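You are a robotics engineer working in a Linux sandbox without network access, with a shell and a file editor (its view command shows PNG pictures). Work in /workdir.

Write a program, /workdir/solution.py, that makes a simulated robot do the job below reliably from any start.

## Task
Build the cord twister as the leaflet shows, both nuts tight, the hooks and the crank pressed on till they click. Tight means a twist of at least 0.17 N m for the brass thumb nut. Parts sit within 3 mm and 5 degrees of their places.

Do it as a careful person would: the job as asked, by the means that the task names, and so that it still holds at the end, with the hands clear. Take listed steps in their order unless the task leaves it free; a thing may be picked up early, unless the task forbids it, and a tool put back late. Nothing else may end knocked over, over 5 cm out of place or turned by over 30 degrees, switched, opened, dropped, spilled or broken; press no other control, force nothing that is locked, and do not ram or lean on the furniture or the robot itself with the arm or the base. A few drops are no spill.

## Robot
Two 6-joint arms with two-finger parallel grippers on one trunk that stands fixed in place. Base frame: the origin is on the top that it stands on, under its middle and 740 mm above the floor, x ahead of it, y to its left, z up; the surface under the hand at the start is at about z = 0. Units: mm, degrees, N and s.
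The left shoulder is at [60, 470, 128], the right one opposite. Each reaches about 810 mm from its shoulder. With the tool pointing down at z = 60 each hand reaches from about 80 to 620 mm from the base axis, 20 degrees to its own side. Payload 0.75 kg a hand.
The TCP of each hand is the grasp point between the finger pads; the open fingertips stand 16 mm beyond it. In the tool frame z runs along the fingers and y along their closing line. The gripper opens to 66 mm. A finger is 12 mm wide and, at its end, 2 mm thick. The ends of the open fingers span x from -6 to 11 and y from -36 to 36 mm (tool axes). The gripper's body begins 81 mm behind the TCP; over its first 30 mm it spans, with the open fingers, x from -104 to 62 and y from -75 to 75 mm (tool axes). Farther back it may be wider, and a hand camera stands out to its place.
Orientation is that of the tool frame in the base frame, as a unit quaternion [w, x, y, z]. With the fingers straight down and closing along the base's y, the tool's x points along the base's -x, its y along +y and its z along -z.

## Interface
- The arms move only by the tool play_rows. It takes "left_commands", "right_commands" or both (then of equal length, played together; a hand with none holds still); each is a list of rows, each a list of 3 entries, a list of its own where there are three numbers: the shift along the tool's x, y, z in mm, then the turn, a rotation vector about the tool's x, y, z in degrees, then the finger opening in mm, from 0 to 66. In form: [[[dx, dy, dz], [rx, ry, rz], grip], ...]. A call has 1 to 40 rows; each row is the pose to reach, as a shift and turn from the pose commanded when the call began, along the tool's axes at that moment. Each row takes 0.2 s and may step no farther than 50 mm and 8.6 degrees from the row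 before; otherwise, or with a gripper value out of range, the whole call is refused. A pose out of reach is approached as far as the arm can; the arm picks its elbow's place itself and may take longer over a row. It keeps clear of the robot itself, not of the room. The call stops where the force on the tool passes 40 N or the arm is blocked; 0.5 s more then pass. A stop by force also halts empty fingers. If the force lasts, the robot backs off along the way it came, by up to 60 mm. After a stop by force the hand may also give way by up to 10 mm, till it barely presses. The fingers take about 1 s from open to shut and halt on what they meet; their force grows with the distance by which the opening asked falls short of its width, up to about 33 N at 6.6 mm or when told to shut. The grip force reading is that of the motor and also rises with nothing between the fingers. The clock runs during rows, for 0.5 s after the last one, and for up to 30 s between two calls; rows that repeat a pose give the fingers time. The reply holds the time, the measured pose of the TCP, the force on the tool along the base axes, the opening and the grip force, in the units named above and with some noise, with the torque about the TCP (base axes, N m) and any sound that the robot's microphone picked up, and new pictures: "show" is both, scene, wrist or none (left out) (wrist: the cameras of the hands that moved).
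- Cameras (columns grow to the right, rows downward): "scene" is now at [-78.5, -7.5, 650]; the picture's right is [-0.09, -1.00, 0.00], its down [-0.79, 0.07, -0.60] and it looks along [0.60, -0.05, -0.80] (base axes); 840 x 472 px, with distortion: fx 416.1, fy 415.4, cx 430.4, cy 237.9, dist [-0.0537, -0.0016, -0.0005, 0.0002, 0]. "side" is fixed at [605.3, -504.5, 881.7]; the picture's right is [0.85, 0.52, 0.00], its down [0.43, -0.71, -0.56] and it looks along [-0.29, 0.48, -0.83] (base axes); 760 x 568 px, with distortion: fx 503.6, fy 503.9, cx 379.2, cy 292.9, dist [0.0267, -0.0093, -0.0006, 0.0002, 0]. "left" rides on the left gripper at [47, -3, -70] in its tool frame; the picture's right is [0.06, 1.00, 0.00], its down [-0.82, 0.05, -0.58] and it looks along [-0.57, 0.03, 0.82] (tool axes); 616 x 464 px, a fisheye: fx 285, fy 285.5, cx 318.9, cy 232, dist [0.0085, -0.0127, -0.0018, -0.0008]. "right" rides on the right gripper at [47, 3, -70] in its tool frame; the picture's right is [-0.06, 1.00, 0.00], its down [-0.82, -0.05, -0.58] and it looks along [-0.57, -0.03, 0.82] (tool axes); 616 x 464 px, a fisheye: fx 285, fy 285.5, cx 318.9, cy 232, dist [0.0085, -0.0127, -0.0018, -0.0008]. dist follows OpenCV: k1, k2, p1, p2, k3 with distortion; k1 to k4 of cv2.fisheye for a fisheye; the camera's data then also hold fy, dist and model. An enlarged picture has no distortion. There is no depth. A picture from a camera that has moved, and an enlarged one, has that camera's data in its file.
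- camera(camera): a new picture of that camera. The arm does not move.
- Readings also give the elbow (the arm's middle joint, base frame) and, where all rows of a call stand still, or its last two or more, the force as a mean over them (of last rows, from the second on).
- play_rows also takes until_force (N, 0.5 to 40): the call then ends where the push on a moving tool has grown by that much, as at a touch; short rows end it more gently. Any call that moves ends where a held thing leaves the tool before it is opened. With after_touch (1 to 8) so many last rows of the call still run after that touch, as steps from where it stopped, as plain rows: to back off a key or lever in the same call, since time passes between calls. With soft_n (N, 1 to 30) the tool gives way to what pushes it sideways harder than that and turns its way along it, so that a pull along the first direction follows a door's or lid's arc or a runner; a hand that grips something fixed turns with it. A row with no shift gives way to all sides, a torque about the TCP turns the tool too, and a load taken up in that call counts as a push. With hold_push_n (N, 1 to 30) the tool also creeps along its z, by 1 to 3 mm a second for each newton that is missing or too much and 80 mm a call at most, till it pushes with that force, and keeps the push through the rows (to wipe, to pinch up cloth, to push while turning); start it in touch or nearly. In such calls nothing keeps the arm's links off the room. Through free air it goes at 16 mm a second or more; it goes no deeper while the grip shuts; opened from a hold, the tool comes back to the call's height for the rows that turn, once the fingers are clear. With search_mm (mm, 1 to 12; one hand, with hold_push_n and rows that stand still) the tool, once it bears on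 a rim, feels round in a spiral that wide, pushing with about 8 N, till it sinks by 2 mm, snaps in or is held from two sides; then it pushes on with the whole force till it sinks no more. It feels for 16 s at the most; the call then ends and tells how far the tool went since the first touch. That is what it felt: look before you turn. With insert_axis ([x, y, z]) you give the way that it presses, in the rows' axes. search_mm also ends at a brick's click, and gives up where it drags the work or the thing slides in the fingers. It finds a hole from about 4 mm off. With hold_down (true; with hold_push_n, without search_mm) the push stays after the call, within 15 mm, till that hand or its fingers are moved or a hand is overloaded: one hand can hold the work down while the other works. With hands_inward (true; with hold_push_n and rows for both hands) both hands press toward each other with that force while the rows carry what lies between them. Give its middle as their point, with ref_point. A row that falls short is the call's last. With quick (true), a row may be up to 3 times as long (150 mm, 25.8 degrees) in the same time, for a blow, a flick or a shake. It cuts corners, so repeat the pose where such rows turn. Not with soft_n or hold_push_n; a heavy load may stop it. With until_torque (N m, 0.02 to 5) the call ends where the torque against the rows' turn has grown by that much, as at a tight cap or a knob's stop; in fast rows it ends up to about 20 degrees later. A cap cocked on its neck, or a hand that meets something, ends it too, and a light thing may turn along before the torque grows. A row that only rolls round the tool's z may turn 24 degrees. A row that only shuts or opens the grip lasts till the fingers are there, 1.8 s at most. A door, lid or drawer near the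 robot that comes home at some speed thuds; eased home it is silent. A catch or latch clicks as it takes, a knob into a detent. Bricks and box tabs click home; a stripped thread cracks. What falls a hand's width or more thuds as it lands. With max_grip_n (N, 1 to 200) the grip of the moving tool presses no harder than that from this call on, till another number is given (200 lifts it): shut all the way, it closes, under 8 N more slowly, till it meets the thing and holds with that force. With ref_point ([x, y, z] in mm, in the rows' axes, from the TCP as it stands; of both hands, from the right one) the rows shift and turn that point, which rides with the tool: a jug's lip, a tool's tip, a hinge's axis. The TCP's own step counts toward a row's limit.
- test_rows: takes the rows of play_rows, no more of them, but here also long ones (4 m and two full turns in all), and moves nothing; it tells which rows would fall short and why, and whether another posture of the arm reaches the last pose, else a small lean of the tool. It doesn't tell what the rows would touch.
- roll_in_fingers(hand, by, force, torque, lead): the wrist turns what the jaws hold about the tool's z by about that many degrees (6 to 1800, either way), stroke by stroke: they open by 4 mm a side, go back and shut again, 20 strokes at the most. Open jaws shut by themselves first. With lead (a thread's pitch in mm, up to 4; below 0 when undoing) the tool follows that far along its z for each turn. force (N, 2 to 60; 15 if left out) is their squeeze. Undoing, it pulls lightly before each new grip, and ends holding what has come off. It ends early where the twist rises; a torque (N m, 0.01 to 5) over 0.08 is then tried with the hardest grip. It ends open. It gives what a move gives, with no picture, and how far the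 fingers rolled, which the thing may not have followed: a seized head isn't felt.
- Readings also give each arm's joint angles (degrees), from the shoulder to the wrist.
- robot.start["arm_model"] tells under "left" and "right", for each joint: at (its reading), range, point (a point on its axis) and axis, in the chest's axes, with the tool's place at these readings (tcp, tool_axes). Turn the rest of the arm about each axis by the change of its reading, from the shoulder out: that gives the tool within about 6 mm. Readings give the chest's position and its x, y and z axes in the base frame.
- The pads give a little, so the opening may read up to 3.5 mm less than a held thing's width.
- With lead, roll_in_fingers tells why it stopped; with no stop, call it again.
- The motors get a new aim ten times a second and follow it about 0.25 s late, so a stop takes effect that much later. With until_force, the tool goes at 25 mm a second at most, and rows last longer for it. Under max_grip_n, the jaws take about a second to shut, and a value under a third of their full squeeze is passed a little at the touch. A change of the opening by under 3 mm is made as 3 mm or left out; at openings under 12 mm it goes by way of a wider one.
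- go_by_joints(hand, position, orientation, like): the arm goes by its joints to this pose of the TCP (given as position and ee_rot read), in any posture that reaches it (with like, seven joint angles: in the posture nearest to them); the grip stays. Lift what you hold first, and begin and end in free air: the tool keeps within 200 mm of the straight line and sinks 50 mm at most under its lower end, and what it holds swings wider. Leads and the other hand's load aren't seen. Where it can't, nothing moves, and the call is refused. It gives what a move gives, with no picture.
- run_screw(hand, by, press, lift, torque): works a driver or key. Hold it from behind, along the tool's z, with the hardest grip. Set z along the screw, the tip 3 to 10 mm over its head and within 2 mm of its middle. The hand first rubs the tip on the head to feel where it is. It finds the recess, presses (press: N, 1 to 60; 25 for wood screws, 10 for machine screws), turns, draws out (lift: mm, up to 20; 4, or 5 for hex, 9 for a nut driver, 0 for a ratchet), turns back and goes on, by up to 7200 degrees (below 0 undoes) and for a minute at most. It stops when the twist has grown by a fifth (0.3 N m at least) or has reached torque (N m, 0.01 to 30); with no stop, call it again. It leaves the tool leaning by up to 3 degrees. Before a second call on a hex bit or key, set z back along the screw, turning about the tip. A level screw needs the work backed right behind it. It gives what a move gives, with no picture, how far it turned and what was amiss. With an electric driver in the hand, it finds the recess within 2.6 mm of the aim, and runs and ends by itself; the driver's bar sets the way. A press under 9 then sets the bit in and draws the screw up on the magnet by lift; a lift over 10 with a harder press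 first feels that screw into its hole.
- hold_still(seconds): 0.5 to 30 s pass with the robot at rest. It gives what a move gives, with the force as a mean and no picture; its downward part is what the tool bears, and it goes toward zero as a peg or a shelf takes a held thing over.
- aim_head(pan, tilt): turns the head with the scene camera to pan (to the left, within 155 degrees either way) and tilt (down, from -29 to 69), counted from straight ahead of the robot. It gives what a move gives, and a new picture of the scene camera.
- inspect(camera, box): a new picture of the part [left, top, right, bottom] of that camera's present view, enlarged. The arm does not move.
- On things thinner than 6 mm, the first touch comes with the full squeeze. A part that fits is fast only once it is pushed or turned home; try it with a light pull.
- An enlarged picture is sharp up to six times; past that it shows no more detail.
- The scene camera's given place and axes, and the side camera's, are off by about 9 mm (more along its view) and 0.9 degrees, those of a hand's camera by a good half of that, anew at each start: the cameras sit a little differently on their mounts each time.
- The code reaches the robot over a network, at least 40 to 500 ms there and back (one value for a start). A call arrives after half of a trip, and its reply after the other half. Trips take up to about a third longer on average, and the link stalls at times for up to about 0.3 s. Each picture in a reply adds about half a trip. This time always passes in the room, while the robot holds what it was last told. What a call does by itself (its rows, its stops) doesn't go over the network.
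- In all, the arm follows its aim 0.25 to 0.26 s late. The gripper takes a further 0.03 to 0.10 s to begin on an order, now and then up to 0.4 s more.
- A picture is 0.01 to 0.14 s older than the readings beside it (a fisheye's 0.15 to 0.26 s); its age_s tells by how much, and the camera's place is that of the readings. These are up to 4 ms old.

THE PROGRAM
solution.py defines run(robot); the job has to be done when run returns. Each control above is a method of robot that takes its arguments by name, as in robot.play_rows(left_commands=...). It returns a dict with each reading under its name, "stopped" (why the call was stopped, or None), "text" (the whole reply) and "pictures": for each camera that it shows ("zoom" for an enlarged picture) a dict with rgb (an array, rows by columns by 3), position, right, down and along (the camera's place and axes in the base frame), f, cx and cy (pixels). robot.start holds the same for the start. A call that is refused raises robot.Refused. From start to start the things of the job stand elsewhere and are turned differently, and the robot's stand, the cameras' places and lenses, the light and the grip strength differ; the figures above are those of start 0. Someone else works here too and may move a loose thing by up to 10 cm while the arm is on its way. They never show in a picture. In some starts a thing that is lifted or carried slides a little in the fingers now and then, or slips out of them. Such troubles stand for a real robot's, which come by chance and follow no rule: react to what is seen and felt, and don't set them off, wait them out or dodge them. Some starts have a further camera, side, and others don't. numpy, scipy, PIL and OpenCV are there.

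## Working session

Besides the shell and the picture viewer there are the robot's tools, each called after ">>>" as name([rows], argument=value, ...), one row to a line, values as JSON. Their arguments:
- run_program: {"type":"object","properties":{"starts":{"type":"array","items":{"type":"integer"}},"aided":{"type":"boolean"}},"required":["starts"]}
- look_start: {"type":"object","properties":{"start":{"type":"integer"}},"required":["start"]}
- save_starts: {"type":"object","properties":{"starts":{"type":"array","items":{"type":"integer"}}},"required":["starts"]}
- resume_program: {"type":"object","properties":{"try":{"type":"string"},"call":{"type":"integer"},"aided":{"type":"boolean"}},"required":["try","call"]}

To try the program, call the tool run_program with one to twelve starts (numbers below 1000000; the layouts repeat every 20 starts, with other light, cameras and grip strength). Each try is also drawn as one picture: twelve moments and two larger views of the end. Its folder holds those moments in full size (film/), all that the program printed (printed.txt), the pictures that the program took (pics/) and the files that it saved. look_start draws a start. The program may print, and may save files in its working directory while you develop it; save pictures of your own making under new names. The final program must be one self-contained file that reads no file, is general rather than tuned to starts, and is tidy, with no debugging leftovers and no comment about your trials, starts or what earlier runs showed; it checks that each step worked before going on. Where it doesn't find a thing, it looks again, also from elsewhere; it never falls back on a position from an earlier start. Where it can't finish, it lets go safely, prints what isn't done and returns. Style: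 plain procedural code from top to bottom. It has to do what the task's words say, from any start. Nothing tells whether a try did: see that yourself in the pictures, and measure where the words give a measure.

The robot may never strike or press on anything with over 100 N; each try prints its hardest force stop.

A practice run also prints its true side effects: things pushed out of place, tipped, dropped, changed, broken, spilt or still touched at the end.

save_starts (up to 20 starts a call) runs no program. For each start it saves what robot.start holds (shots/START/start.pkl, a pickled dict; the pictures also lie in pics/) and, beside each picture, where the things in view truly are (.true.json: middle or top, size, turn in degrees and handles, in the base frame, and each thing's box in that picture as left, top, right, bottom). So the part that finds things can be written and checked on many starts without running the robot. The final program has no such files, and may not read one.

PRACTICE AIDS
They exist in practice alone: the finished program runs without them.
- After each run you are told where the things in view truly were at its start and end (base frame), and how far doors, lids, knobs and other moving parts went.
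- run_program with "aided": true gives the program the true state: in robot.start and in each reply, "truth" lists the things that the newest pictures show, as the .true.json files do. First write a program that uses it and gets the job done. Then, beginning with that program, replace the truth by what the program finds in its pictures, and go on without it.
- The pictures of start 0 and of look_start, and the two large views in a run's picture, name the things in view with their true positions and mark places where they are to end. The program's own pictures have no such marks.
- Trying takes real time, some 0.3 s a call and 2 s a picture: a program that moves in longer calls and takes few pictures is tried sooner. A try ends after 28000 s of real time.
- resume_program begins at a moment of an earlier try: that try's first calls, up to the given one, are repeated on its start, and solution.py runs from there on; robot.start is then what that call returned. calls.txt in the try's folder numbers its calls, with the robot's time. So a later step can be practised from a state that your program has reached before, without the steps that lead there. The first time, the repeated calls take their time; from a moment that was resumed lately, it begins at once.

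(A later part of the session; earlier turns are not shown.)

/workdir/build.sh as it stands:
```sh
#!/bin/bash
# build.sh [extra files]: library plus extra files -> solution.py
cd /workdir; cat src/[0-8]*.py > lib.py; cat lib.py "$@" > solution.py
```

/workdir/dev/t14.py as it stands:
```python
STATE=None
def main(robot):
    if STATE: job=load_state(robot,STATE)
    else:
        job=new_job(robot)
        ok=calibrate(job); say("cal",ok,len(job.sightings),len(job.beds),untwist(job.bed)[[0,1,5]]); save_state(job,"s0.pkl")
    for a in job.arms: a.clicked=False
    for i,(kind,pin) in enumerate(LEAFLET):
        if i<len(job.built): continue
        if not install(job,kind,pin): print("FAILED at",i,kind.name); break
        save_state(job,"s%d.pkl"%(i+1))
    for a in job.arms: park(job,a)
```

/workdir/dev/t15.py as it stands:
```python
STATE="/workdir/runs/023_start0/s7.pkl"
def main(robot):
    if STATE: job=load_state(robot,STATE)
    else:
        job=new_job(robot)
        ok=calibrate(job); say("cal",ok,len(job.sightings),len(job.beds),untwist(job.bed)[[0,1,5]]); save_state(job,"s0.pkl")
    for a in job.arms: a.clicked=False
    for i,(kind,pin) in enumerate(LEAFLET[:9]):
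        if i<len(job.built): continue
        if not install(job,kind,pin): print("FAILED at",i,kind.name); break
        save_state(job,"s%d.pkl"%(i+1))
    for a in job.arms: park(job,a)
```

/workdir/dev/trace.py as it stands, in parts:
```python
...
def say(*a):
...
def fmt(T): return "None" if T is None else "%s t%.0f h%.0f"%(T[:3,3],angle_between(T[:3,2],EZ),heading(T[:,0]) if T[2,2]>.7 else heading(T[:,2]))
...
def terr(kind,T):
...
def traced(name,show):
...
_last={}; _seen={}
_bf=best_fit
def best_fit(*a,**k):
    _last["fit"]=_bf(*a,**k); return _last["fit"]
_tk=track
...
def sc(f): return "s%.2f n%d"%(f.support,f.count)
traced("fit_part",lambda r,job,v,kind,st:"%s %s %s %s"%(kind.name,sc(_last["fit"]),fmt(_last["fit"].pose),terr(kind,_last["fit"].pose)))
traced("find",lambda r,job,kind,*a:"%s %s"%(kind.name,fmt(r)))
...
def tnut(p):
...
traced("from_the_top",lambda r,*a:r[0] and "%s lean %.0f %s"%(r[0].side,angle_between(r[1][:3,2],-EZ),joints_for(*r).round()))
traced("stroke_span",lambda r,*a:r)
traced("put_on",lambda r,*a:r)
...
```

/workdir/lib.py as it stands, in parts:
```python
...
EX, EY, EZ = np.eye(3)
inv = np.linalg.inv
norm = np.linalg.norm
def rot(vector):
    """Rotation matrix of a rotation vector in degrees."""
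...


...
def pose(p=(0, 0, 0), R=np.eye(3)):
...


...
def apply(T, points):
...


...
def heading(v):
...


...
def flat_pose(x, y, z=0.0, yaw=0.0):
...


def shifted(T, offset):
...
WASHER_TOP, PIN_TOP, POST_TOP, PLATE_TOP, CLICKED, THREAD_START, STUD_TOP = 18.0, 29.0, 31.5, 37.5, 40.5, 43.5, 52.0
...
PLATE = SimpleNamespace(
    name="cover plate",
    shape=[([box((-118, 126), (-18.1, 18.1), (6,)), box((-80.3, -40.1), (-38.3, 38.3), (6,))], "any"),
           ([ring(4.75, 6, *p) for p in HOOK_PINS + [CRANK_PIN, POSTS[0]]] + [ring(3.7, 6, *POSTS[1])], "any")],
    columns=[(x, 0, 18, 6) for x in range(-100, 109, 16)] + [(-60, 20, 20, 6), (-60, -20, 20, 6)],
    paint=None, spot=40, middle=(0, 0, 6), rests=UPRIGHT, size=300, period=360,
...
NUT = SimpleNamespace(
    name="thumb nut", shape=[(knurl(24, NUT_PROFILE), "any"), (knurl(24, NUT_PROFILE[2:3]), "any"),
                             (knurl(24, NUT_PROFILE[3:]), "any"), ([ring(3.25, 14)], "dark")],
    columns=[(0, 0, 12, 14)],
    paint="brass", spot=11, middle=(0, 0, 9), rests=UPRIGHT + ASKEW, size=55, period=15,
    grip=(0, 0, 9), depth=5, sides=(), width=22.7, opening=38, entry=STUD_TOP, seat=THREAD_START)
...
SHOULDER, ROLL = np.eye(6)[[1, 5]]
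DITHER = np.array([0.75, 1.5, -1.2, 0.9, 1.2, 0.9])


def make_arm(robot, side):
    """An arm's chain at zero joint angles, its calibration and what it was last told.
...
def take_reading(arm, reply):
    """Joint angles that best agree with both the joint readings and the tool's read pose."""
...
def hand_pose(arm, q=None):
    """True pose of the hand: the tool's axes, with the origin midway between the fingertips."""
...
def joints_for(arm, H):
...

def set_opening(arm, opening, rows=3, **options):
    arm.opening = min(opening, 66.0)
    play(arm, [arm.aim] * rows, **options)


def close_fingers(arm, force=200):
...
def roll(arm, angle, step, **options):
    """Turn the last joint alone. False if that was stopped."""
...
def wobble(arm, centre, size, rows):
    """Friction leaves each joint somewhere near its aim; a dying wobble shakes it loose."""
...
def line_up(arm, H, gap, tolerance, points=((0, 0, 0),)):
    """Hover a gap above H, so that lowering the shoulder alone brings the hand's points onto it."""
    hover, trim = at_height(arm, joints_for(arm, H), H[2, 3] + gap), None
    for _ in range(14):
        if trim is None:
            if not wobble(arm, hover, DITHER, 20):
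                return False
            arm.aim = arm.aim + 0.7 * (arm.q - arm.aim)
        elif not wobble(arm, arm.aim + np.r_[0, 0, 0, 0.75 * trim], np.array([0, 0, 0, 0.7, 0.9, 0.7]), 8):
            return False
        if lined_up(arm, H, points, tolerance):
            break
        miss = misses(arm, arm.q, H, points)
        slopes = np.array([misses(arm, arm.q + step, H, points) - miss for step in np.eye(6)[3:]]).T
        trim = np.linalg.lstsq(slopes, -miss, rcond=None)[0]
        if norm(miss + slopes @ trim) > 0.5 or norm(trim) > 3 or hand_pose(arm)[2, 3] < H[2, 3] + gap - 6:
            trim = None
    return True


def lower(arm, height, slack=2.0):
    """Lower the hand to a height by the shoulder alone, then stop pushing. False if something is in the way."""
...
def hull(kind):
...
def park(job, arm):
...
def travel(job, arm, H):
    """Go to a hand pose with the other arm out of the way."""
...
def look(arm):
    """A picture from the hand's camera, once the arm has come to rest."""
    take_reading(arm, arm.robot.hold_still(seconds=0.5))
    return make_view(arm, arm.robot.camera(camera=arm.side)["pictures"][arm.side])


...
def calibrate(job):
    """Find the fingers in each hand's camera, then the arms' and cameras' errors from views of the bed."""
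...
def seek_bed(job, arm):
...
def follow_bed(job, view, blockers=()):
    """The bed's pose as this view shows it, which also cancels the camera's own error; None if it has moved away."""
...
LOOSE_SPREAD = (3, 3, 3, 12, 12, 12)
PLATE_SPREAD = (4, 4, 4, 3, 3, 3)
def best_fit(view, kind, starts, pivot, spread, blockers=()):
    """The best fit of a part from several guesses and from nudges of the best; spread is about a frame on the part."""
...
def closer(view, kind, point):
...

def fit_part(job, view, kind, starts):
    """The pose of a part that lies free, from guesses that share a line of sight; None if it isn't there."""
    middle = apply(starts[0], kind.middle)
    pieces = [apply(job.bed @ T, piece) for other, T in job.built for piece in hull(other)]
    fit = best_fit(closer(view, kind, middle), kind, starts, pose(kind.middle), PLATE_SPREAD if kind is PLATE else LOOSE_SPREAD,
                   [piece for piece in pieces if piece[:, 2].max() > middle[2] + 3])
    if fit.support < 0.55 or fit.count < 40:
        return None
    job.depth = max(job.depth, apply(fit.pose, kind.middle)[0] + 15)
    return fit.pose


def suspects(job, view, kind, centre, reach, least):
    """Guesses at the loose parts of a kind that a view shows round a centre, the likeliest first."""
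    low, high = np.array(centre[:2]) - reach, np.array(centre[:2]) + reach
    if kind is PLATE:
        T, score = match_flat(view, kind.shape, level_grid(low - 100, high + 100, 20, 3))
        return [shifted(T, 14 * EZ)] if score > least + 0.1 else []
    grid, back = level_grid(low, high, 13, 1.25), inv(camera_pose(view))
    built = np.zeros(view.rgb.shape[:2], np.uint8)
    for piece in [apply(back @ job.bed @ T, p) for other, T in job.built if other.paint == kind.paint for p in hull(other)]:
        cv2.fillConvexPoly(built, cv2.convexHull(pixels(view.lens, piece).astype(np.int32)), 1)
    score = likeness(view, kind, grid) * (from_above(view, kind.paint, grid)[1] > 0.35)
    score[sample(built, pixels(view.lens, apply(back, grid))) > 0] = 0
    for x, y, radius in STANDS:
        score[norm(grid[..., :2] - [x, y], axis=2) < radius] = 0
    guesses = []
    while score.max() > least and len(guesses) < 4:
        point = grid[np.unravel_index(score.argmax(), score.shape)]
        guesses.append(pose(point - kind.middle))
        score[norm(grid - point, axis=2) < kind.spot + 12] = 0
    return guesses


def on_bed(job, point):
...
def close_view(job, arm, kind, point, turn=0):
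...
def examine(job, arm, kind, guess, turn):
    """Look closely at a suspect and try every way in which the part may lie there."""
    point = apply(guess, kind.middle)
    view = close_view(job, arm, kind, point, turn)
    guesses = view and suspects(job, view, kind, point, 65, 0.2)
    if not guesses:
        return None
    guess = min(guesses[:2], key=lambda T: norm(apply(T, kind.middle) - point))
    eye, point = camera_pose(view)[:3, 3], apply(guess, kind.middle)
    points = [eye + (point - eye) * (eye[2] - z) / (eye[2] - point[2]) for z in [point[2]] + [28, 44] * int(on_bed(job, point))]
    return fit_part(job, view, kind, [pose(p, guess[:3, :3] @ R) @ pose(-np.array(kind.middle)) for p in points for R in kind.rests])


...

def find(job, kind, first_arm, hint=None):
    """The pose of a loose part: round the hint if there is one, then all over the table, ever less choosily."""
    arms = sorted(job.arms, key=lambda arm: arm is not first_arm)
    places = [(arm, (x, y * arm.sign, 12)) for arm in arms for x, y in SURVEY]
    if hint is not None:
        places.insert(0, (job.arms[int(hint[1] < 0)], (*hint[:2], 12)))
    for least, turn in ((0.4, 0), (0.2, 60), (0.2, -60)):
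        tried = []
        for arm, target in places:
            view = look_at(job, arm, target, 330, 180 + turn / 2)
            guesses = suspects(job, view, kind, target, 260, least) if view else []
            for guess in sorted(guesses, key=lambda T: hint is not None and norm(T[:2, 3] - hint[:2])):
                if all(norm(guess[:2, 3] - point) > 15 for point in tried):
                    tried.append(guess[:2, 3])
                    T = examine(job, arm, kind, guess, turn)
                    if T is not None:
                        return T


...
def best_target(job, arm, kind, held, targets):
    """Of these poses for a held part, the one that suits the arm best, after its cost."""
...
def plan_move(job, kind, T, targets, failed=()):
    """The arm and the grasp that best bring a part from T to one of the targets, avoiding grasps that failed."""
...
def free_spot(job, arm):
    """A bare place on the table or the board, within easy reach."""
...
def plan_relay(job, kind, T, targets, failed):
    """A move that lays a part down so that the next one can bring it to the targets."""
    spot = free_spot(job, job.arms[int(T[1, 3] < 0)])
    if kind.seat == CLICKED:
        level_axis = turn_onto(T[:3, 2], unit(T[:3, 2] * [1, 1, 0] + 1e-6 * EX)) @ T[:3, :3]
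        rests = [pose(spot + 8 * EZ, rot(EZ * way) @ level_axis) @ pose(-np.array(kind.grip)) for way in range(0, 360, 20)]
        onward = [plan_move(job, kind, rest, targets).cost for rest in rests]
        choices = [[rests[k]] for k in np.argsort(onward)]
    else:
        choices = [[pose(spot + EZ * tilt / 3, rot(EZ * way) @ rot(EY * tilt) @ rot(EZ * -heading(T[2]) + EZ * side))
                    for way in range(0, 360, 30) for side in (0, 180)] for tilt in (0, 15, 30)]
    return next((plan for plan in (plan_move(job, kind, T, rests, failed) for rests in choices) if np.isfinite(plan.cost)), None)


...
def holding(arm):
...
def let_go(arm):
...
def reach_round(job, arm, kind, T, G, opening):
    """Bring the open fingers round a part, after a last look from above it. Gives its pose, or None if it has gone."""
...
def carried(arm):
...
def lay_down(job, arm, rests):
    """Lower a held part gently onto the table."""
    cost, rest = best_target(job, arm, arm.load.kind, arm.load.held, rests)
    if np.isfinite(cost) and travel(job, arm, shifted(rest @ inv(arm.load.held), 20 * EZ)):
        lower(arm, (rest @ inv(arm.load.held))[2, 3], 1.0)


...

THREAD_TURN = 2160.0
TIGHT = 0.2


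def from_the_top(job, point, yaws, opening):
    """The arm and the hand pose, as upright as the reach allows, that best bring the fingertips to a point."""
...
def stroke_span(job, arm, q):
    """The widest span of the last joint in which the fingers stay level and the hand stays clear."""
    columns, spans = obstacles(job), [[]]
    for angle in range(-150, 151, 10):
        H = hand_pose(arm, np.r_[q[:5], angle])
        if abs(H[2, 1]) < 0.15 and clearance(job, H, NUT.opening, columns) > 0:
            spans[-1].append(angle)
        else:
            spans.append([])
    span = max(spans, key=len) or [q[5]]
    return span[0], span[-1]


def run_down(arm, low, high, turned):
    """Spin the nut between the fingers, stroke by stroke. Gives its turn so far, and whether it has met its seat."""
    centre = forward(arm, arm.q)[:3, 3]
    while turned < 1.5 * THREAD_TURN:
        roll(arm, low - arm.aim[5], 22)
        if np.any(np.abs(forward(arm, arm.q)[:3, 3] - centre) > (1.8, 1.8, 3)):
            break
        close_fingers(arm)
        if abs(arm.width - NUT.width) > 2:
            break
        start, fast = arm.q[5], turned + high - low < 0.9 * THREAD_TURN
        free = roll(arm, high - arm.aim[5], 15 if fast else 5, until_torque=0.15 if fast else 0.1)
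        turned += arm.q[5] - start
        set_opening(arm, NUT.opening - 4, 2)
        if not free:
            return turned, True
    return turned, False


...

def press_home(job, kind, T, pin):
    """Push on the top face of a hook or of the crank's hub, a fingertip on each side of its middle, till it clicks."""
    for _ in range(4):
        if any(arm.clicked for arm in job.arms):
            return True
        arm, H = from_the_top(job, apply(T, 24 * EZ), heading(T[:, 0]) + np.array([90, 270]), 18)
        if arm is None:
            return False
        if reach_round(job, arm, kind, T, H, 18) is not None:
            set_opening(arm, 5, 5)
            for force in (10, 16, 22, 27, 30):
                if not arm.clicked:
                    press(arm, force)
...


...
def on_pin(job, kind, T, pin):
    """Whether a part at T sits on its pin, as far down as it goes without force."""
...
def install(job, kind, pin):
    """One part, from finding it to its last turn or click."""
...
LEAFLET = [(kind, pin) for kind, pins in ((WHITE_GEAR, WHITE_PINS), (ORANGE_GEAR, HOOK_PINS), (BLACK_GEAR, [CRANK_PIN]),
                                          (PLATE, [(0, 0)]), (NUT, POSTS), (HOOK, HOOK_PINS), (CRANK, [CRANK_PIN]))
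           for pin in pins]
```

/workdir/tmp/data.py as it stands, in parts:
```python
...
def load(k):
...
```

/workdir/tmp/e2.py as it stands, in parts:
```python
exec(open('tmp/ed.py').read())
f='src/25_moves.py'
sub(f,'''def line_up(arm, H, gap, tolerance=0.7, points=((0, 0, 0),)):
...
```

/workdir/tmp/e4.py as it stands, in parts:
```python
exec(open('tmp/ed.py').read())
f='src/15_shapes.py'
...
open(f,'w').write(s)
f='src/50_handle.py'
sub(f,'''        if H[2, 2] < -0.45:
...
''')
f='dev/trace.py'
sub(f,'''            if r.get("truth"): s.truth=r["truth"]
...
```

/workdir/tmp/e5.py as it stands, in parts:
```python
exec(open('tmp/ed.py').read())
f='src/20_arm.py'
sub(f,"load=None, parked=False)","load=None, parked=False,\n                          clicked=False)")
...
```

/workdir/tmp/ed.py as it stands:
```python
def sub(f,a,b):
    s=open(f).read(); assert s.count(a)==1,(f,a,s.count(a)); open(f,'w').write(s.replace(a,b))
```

```bash
cd /workdir && cat > tmp/a.py <<'E'
exec(open('tmp/ed.py').read())
s=open('src/60_fasten.py').read()
a=s.index('def run_down'); b=s.index('def press_home')
s=s[:a]+'''def centre_on(arm, point):
    """Bring the last joint's axis over a point by the wrist alone. False if the hand has to come anew."""
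    def miss(q):
        return (apply(hand_pose(arm, q), ON_AXIS) - point)[:2]

    for _ in range(3):
        if 0.7 < norm(miss(arm.q)) < 4:
            slopes = np.array([miss(arm.q + step) - miss(arm.q) for step in np.eye(6)[3:5]]).T
            trim = np.linalg.solve(slopes, -miss(arm.q))
            wobble(arm, arm.aim + np.r_[0, 0, 0, 0.75 * trim, 0], WRIST_DITHER, 8)
    return norm(miss(arm.q)) < 1.5 and abs(hand_pose(arm)[2, 3] - SCREWING_HEIGHT) < 3


def wrench(arm):
    """Turn a gripped nut on in small steps. True once it bears the twist, or the pads slip at nearly that."""
    twists = [0.0]
    for _ in range(14):
        if not roll(arm, 2, 2) or abs(arm.width - NUT.width) > 2:
            break
        rest(arm)
        twists.append(arm.reply[arm.side + "_ft_torque"][2])
        if twists[-1] > TIGHT or min(twists[-3:]) > 0.85 * TIGHT:
            return True
    return False


def screw(arm, T, low, high):
    """Turn a nut stroke by stroke till two grips in a row find it tight. Gives its pose, and whether they did."""
    tight = False
    for _ in range(40):
        roll(arm, low - arm.aim[5], 22)
        fit = best_fit(closer(look(arm), NUT, apply(T, NUT.middle)), NUT, [T], pose(NUT.middle), (2.5, 2.5, 1.5, 1, 1, 6))
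        if fit.support < 0.5:
            break
        T = flat_pose(*fit.pose[:3, 3], heading(fit.pose[:, 0]))
        if not centre_on(arm, apply(fit.pose, NUT.grip)):
            break
        close_fingers(arm)
        if abs(arm.width - NUT.width) > 2:
            break
        start, before = arm.q[5], tight
        tight = (before or not roll(arm, high - 15 - arm.aim[5], 7.5, until_torque=0.15)) and wrench(arm)
        T = T @ flat_pose(0, 0, PITCH * (start - arm.q[5]) / 360, start - arm.q[5])
        set_opening(arm, NUT.opening, 2)
        if tight and before:
            return T, True
    return T, False


def tighten(job, T, post):
    """Screw a nut down till it is tight on the plate."""
    for _ in range(10):
        arm, H = from_the_top(job, np.r_[T[:2, 3], SCREWING_HEIGHT], range(0, 360, 15), NUT.opening)
        if arm is None:
            return False
        q = joints_for(arm, H)
        low, high = stroke_span(job, arm, q)
        G = pose(H[:3, 3] - ON_AXIS[2] * EZ, hand_pose(arm, np.r_[q[:5], low])[:3, :3]) @ pose(-ON_AXIS)
        seen, tight = reach_round(job, arm, NUT, T, G, NUT.opening), False
        if seen is not None:
            T, tight = screw(arm, seen, low, high)
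            let_go(arm)
        T = recheck(job, arm, NUT, T)
        if T is None or not on_pin(job, NUT, T, post):
            return False
        if tight and T[2, 3] < PLATE_TOP + 2.5:
            return True
    return False


'''+s[b:]
s=s.replace('''THREAD_TURN = 2160.0
TIGHT = 0.2
''','''PITCH = 1.0
SCREWING_HEIGHT = 45.0
ON_AXIS = np.array([-3.0, 0, -5])
TIGHT = 0.27  # N m as read: the 0.17 that is asked for, the wrist's own friction and a margin
''').replace("range(-150, 151, 10)","range(-155, 156, 10)")
open('src/60_fasten.py','w').write(s)
sub('src/20_arm.py','''DITHER = np.array([0.75, 1.5, -1.2, 0.9, 1.2, 0.9])
''','''DITHER = np.array([0.75, 1.5, -1.2, 0.9, 1.2, 0.9])
WRIST_DITHER = np.array([0, 0, 0, 0.7, 0.9, 0.7])
''')
sub('src/25_moves.py','np.array([0, 0, 0, 0.7, 0.9, 0.7]), 8)','WRIST_DITHER, 8)')
sub('src/25_moves.py','''def set_opening''','''def rest(arm):
    take_reading(arm, arm.robot.hold_still(seconds=0.5))


def set_opening''')
sub('src/35_track.py','''    take_reading(arm, arm.robot.hold_still(seconds=0.5))
''','''    rest(arm)
''')
s=open('src/50_handle.py').read()
s=s.replace("plan_move(job, kind, rest, targets).cost for rest in rests","plan_move(job, kind, laid, targets).cost for laid in rests")
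s=s.replace('''    cost, rest = best_target(job, arm, arm.load.kind, arm.load.held, rests)
    if np.isfinite(cost) and travel(job, arm, shifted(rest @ inv(arm.load.held), 20 * EZ)):
        lower(arm, (rest @ inv(arm.load.held))[2, 3], 1.0)
''','''    cost, T = best_target(job, arm, arm.load.kind, arm.load.held, rests)
    if np.isfinite(cost) and travel(job, arm, shifted(T @ inv(arm.load.held), 20 * EZ)):
        lower(arm, (T @ inv(arm.load.held))[2, 3], 1.0)
''')
open('src/50_handle.py','w').write(s)

s=open('src/45_find.py').read()
a=s.index('def fit_part'); b=s.index('def suspects')
s=s[:a]+'''def fit_part(job, view, kind, *groups):
    """The pose of a part that lies free, from groups of guesses along one line of sight; None if it isn't there."""
    view, fits = closer(view, kind, apply(groups[0][0], kind.middle)), []
    pieces = [apply(job.bed @ T, piece) for other, T in job.built for piece in hull(other)]
    for starts in groups:
        blockers = [piece for piece in pieces if piece[:, 2].max() > apply(starts[0], kind.middle)[2] + 3]
        fits.append(best_fit(view, kind, starts, pose(kind.middle), PLATE_SPREAD if kind is PLATE else LOOSE_SPREAD, blockers))
    fit = max(fits, key=lambda f: f.score)
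    if fit.support < 0.55 or fit.count < 40:
        return None
    job.depth = max(job.depth, apply(fit.pose, kind.middle)[0] + 15)
    return fit.pose


'''+s[b:]
a=s.index('    points = [eye + (point'); b=s.index('def find(')
s=s[:a]+'''    points = [eye + (point - eye) * (eye[2] - z) / (eye[2] - point[2]) for z in [point[2]] + [28, 40, 52] * int(on_bed(job, point))]
    T = fit_part(job, view, kind, *([pose(p, guess[:3, :3] @ R) @ pose(-np.array(kind.middle)) for R in kind.rests] for p in points))
    return recheck(job, arm, kind, T) if T is not None and on_bed(job, T[:3, 3]) else T


def recheck(job, arm, kind, T):
    """The pose of a part that should be near T, or None. On the bed, it has gone along wherever that has."""
    local, riding = inv(job.bed) @ T, on_bed(job, T[:3, 3])
    for turn in (0, 60, -60):
        view = close_view(job, arm, kind, apply(T, kind.middle), turn)
        if view and riding:
            if follow_bed(job, view, [apply(T, piece) for piece in hull(kind)]) is None:
                view = seek_bed(job, arm) and close_view(job, arm, kind, apply(job.bed @ local, kind.middle), turn)
            T = job.bed @ local
        found = fit_part(job, view, kind, [T]) if view else None
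        if found is not None:
            return found


'''+s[b:]
open('src/45_find.py','w').write(s)
sub('dev/trace.py','''traced("fit_part",lambda r,job,v,kind,st:"%s %s %s %s"%(kind.name,sc(_last["fit"]),fmt(_last["fit"].pose),terr(kind,_last["fit"].pose)))''',
'''_fp=fit_part
def fit_part(job,v,kind,*g):
    _last["fits"]=[]; r=_fp(job,v,kind,*g); f=max(_last["fits"],key=lambda f:f.score)
    say("fit_part %s %s %s %s"%(kind.name,sc(f),fmt(f.pose),terr(kind,f.pose))); return r''')
sub('dev/trace.py','''_last["fit"]=_bf(*a,**k); return''','''_last["fit"]=_bf(*a,**k); _last.setdefault("fits",[]).append(_last["fit"]); return''')
sub('dev/trace.py','''traced("stroke_span"''','''traced("centre_on",lambda r,arm,p:"%s %s nut z%.1f in-hand %s z%.1f"%(r,sc(_last["fit"]),p[2]-9,apply(inv(hand_pose(arm)),p)-ON_AXIS,hand_pose(arm)[2,3]))
_rs=rest
def rest(arm):
    _rs(arm); _last.setdefault("tq",[]).append(arm.reply[arm.side+"_ft_torque"][2])
_wr=wrench
def wrench(arm):
    _last["tq"]=[]; r=_wr(arm); say("wrench",r,_last["tq"],"w",arm.width,tnut(hand_pose(arm)[:3,3])); return r
traced("stroke_span"''')
E
./py tmp/a.py;  ./build.sh dev/log.py dev/trace.py dev/t15.py; python3 -m pyflakes lib.py 2>&1 | head
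```

```text
python3.13: No module named pyflakes
```

>>> resume_program(try="023_start0", call=416, aided=true)

```text
start 0: the program ran to its end; ended at 1499 s after 337 calls; force stops 0; side effects: none; picture: runs/031_start0/film.png
truly, at the start (base frame, mm): cord twister bed middle [339.0, -14.0, 26.0], turned -25.0 degrees; plain white gear middle [384.0, 183.0, 12.0], turned -176.0 degrees; plain white gear middle [309.0, 225.0, 12.0], turned 8.0 degrees; orange hook gear middle [427.0, 367.0, 23.0], turned -110.0 degrees; orange hook gear middle [442.0, 144.0, 20.0], turned -16.0 degrees; orange hook gear middle [413.0, 285.0, 23.0], turned -134.0 degrees; large black gear middle [304.0, 360.0, 23.0], turned 26.0 degrees; cover plate middle [333.0, -371.0, 17.0], turned -5.0 degrees; brass thumb nut middle [410.0, -314.0, 13.0], turned 80.0 degrees; brass thumb nut middle [330.0, -268.0, 13.0], turned -156.0 degrees; red hook middle [306.0, -214.0, 14.0], turned -167.0 degrees; red hook middle [415.0, -196.0, 14.0], turned 34.0 degrees; red hook middle [381.0, -264.0, 14.0], turned 108.0 degrees; black crank middle [229.0, -248.0, 14.0], turned 91.0 degrees; parts board middle [339.0, -302.0, 10.0], turned -95.0 degrees; leaflet middle [617.0, -117.0, 133.0], turned -87.0 degrees
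truly, at the end (base frame, mm): cord twister bed middle [337.0, -13.0, 26.0], turned -30.0 degrees; plain white gear middle [350.0, -21.0, 24.0], turned 164.0 degrees; plain white gear middle [298.0, 9.0, 24.0], turned 15.0 degrees; orange hook gear middle [298.0, 40.0, 35.0], turned -149.0 degrees; orange hook gear middle [272.0, -6.0, 35.0], turned -1.0 degrees; orange hook gear middle [324.0, -6.0, 35.0], turned 178.0 degrees; large black gear middle [384.0, -40.0, 35.0], turned -11.0 degrees; cover plate middle [341.0, -15.0, 34.0], turned -30.0 degrees; brass thumb nut middle [436.0, -70.0, 44.0], turned 96.0 degrees; brass thumb nut middle [245.0, 39.0, 44.0], turned -131.0 degrees; red hook middle [306.0, -214.0, 14.0], turned -167.0 degrees; red hook middle [415.0, -196.0, 14.0], turned 34.0 degrees; red hook middle [381.0, -264.0, 14.0], turned 108.0 degrees; black crank middle [229.0, -248.0, 14.0], turned 91.0 degrees; yellow t-shirt middle [362.0, 591.0, 32.0], its own corners (two of the hem, then the upper outer ends) [[441.0, 596.0, 1.0], [369.0, 587.0, 1.0], [312.0, 689.0, 1.0], [417.0, 514.0, 1.0]], the middle of its top edge [278.0, 614.0, 5.0], 20% lying open; parts board middle [339.0, -302.0, 10.0], turned -95.0 degrees
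```

```bash
cd /workdir && cut -c1-170 runs/031_start0/trace.txt | grep -v "stops so far" | head -100
```

```text
[7 11]   fit_part thumb nut s0.90 n245 [ 331.4 -269.9    6.5] t0 h39 | err [ 1.4 -1.9  0.5] true t0 y-156.0
[7 11]  find thumb nut [ 331.4 -269.9    6.5] t0 h39
[7 12]  plan_move 0.2 right yaw213 pitch-0 q[ 37.  10. 120.  -1.  51.   3.]
[18 28]   reach_round s0.87 n296 moved [-0.4 -0.1  0.5] grip-in-hand [ 1.2  0.4 -5.6] F[ 4.8  3.5 -1.9]
[20 31]  pick True w22.3
[24 41]   load s0.92 n183 [ 1.2  0.2 -5.3] turn [0.  0.  0.2] [249.9  25.9  83. ] t1 h79 | err [ 3.8 -2.1  1. ] true t0 y-115.0
[29 54]   load s0.91 n189 [ 1.3  0.2 -5.5] turn [ 0.  -0.2  0.3] [247.8  29.8  59.5] t1 h79 | err [ 3.7 -1.3  1.5] true t1 y-116.0
[32 61]   lower True off -2.1
[33 68]   press 5 [246.8  29.9  44.3] t1 h79 F[-0.7  0.   8.9] 
[33 68]  put_on True
[39 80]  fit_part thumb nut s0.88 n269 [246.9  29.9  43.6] t0 h78 | err [ 3.9 -1.2  0.6] true t0 y-116.0
[39 80] bring ==== thumb nut [-106.4    0.2   43.6] t0 h104
[39 80]  from_the_top left lean 0 [66. 30. 80. -0. 73. -6.]
[39 80]  stroke_span (-155, 155)
[53 103]  reach_round s0.85 n284 moved [-0.5  0.1 -0.1] grip-in-hand [-1.7 -0.2 -8.5] F[ 0.4 -1.  -3.2]
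[58 109]  centre_on True s0.85 n273 nut z43.8 in-hand [ 0.5 -0.3 -3.4] z44.4
[60 139]  roll True q6 140 z43.7 w22.8 tq 0.08
[65 146]  centre_on True s0.87 n287 nut z42.9 in-hand [-0.7  0.  -2.7] z44.2
[67 175]   !! MOVED cord twister bed [ 0.  2. -2.]
[67 175]  roll True q6 140 z43.6 w22.3 tq 0.03
[73 186]  centre_on True s0.84 n269 nut z42.2 in-hand [-0.4 -0.2 -2.8] z43.4
[75 210]  roll True q6 140 z42.9 w22.3 tq 0.07
[82 222]  centre_on True s0.89 n293 nut z41.1 in-hand [-0.2  0.1  0.5] z45.6
[84 244]  roll True q6 140 z45.5 w22.5 tq 0.05
[90 254]  centre_on True s0.89 n292 nut z40.5 in-hand [-0.2 -0.6  1.1] z45.5
[92 277]  roll True q6 139 z45.4 w22.8 tq 0.07
[100 289]  centre_on True s0.91 n294 nut z39.7 in-hand [ 1.1 -0.6  2.6] z46.2
[102 314]   !! MOVED cord twister bed [ 0.  2. -2.]
[102 314]  roll True q6 140 z46.0 w22.8 tq 0.05
[107 321]  centre_on True s0.84 n272 nut z38.9 in-hand [ 0.1 -0.5  3.2] z46.0
[109 346]  roll True q6 139 z46.0 w22.3 tq 0.04
[116 355]  centre_on True s0.87 n282 nut z37.8 in-hand [ 0.4 -0.2  3.2] z44.9
[118 369]      >> play_rows stopped in row 18 (left hand): the torque grew by the amount asked; the commanded pose is now the measured one
[118 369]  roll False q6 -39 z45.2 w22.5 tq -0.13
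[122 381]  wrench True [0.15, 0.35] w 22.3 ([245.0, 40.0, 44.0], -129.0, 0)
[128 389]  centre_on True s0.85 n279 nut z37.7 in-hand [-0.2 -0.1  2.9] z44.5
[131 398]  wrench True [0.28] w 22.3 ([245.0, 40.0, 44.0], -129.0, 0)
[137 408]  bed s0.98 n234 [-1.7  4.7 -0.1  0.   0.  -2.1]
[138 411]  fit_part thumb nut s0.24 n61 [254.4  42.8  37. ] t22 h96 | err [ 7.7  4.7 -0.5] true t0 y-129.0
[142 421]  fit_part thumb nut s0.31 n80 [253.1  45.2  32.8] t10 h84 | err [ 7.1  6.  -4.3] true t0 y-129.0
[146 433]  fit_part thumb nut s0.85 n226 [249.6  37.8  38.1] t0 h81 | err [ 4.6 -2.2  1.1] true t0 y-129.0
[146 433] tighten ==== True ([245.0, 40.0, 44.0], -129.0, 0)
[146 433] STATE s8.pkl at call 146
[155 449]   fit_part thumb nut s0.94 n261 [ 410.1 -316.9    6.6] t0 h5 | err [ 0.  -2.9  0.6] true t0 y80.0
[155 449]  find thumb nut [ 410.1 -316.9    6.6] t0 h5
[155 449]  plan_move 0.1 right yaw204 pitch-0 q[ 24.  16. 109.  -1.  54.  -0.]
[167 465]   reach_round s0.85 n286 moved [ 0.  -0.   0.6] grip-in-hand [-0.5 -0.1 -6.7] F[ 0.9  0.6 -0.9]
[169 468]  pick True w22.8
[173 475]   load s0.74 n151 [ 0.3  0.2 -6.6] turn [0.7 0.5 0. ] [445.6 -66.6  83.1] t1 h32 | err [ 2.6 -4.4  1.1] true t1 y107.0
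[173 475]   bed s0.94 n171 [-0.5 -1.9  0.5  0.  -0.1 -0. ]
[180 490]   load s0.77 n154 [ 0.2  0.2 -6.4] turn [ 0.1  0.2 -0. ] [443.1 -64.8  59.1] t0 h32 | err [ 2.1 -3.8  1.1] true t1 y107.0
[183 494]   lower True off -1.1
[184 500]   press 5 [443.2 -65.9  44.1] t0 h32 F[6.5 8.  9.1] 
[184 500]  put_on True
[190 510]  fit_part thumb nut s0.77 n234 [443.4 -65.7  44.3] t1 h31 | err [ 3.3 -3.7  1.3] true t0 y107.0
[190 510] bring ==== thumb nut [114.    0.1  44.3] t1 h59
[190 511]  from_the_top right lean 0 [47. 48. 47. -1. 85.  1.]
[190 511]  stroke_span (-155, 155)
[199 524]  reach_round s0.86 n284 moved [ 0.5 -0.2 -0.1] grip-in-hand [-2.8  0.4 -8.9] F[-5.3 -5.8 -3.1]
[203 527]  centre_on True s0.88 n277 nut z44.0 in-hand [ 0.1  0.3 -3.7] z44.3
[205 549]  roll True q6 139 z43.7 w22.8 tq 0.06
[211 558]  centre_on True s0.85 n278 nut z43.3 in-hand [-0.1 -0.1  0.3] z47.6
[213 576]  roll True q6 140 z46.8 w22.8 tq 0.05
[218 583]  centre_on True s0.85 n278 nut z42.4 in-hand [-0.1  0.3 -0.6] z45.8
[220 602]  roll True q6 139 z46.3 w22.5 tq 0.03
[226 611]  centre_on True s0.88 n284 nut z41.7 in-hand [-0.1 -0.1  1.2] z46.9
[228 633]  roll True q6 139 z46.1 w22.3 tq 0.03
[233 641]  centre_on True s0.89 n292 nut z40.8 in-hand [-0.3  0.3  0.9] z45.7
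[235 665]  roll True q6 139 z44.9 w22.3 tq 0.06
[241 673]  centre_on True s0.90 n290 nut z40.1 in-hand [ 0.3 -0.2  1.8] z45.9
[243 697]   !! MOVED cord twister bed [-1. -2. -4.]
[243 697]  roll True q6 140 z45.2 w22.5 tq 0.05
[249 705]  centre_on False s0.85 n271 nut z39.1 in-hand [-0.1 -0.   5. ] z48.1
[254 712]  bed s0.94 n159 [-0.  -2.8  0.2  0.  -0.1 -1.4]
[255 716]  fit_part thumb nut s0.78 n237 [440.7 -70.5  39.5] t1 h48 | err [ 2.6 -3.5  1.5] true t0 y138.0
[255 716]  from_the_top right lean 0 [47. 46. 50. -1. 83.  1.]
[255 716]  stroke_span (-155, 155)
[266 733]  reach_round s0.84 n278 moved [ 0.1 -0.3 -0.2] grip-in-hand [-3.   0.6 -7.7] F[ 8.7  9.6 -1.3]
[270 737]  centre_on False s0.85 n275 nut z39.1 in-hand [ 0.2  0.5 -2.5] z40.6
[276 748]  fit_part thumb nut s0.78 n236 [440.8 -70.5  39.6] t1 h33 | err [ 2.7 -3.6  1.6] true t0 y138.0
[276 749]  from_the_top right lean 0 [47. 46. 50. -1. 83.  1.]
[276 749]  stroke_span (-155, 155)
[287 765]  reach_round s0.81 n268 moved [ 0.1 -0.3 -0.4] grip-in-hand [-1.4 -0.7 -7.3] F[ 7.   7.2 -2.8]
[294 774]  centre_on True s0.86 n280 nut z39.2 in-hand [0.1 0.5 1.5] z44.7
[296 801]  roll True q6 140 z44.3 w22.8 tq 0.04
[303 811]  centre_on True s0.84 n278 nut z38.4 in-hand [0.1 0.  3.9] z46.3
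[305 826]      >> play_rows stopped in row 17 (right hand): the torque grew by the amount asked; the commanded pose is now the measured one
[305 826]  roll False q6 -40 z46.3 w22.3 tq -0.21
[315 857]  wrench True [0.1, 0.22, 0.27, 0.23, 0.3] w 22.3 ([436.0, -70.0, 44.0], 97.0, 0)
[321 867]  centre_on True s0.86 n274 nut z38.1 in-hand [0.5 0.1 2.9] z45.0
[328 888]  wrench True [0.14, 0.22, 0.3] w 22.3 ([436.0, -70.0, 44.0], 96.0, 0)
[334 899]     >> lag right [47. 44. 45. -0. 87. -2.] [ 0.1  1.1  0.5  0.2 -0.3 -2.1]
[334 899]  bed s0.93 n162 [-0.3 -1.6 -0.  -0.  -0.2 -0.9]
[335 903]  fit_part thumb nut s0.77 n237 [438.8 -73.4  38.4] t1 h-24 | err [ 2.8 -3.4  1.4] true t0 y96.0
[335 903] tighten ==== True ([436.0, -70.0, 44.0], 96.0, 0)
[335 903] STATE s9.pkl at call 335
```

```bash
cd /workdir && cat > src/90_main.py <<'E'


def withdraw(job):
    """Put down whatever is still held and draw both hands back from the work."""
    for arm in job.arms:
        if holding(arm):
            spot = free_spot(job, arm)
            lay_down(job, arm, [pose(spot, rot(EZ * way) @ carried(arm)[:3, :3]) for way in range(0, 360, 30)])
        if arm.opening < 10:
            let_go(arm)
    for arm in job.arms:
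        park(job, arm)


def run(robot):
    job = SimpleNamespace(arms=[make_arm(robot, side) for side in ("left", "right")],
                          sightings=[], beds=[], bed=None, built=[], depth=470.0)
    try:
        if calibrate(job):
            for kind, pin in LEAFLET:
                if not install(job, kind, pin):
                    break
        else:
            print("The cord twister's bed was not found.")
    except robot.Refused as refusal:
        print("The robot refused a call:", refusal)
    withdraw(job)
    undone = [kind.name for kind, _ in LEAFLET[len(job.built):]]
    print("Not done: " + ", ".join(undone) if undone else "The cord twister is built.")
E
cat > tmp/a.py <<'E'
exec(open('tmp/ed.py').read())
sub('src/45_find.py','''            T = job.bed @ local
        found = fit_part(job, view, kind, [T]) if view else None
''','''        found = fit_part(job, view, kind, [job.bed @ local, T] if riding else [T]) if view else None
''')
E
./py tmp/a.py; ./build.sh dev/log.py dev/trace.py dev/t14.py
```

```text
(no output)
```

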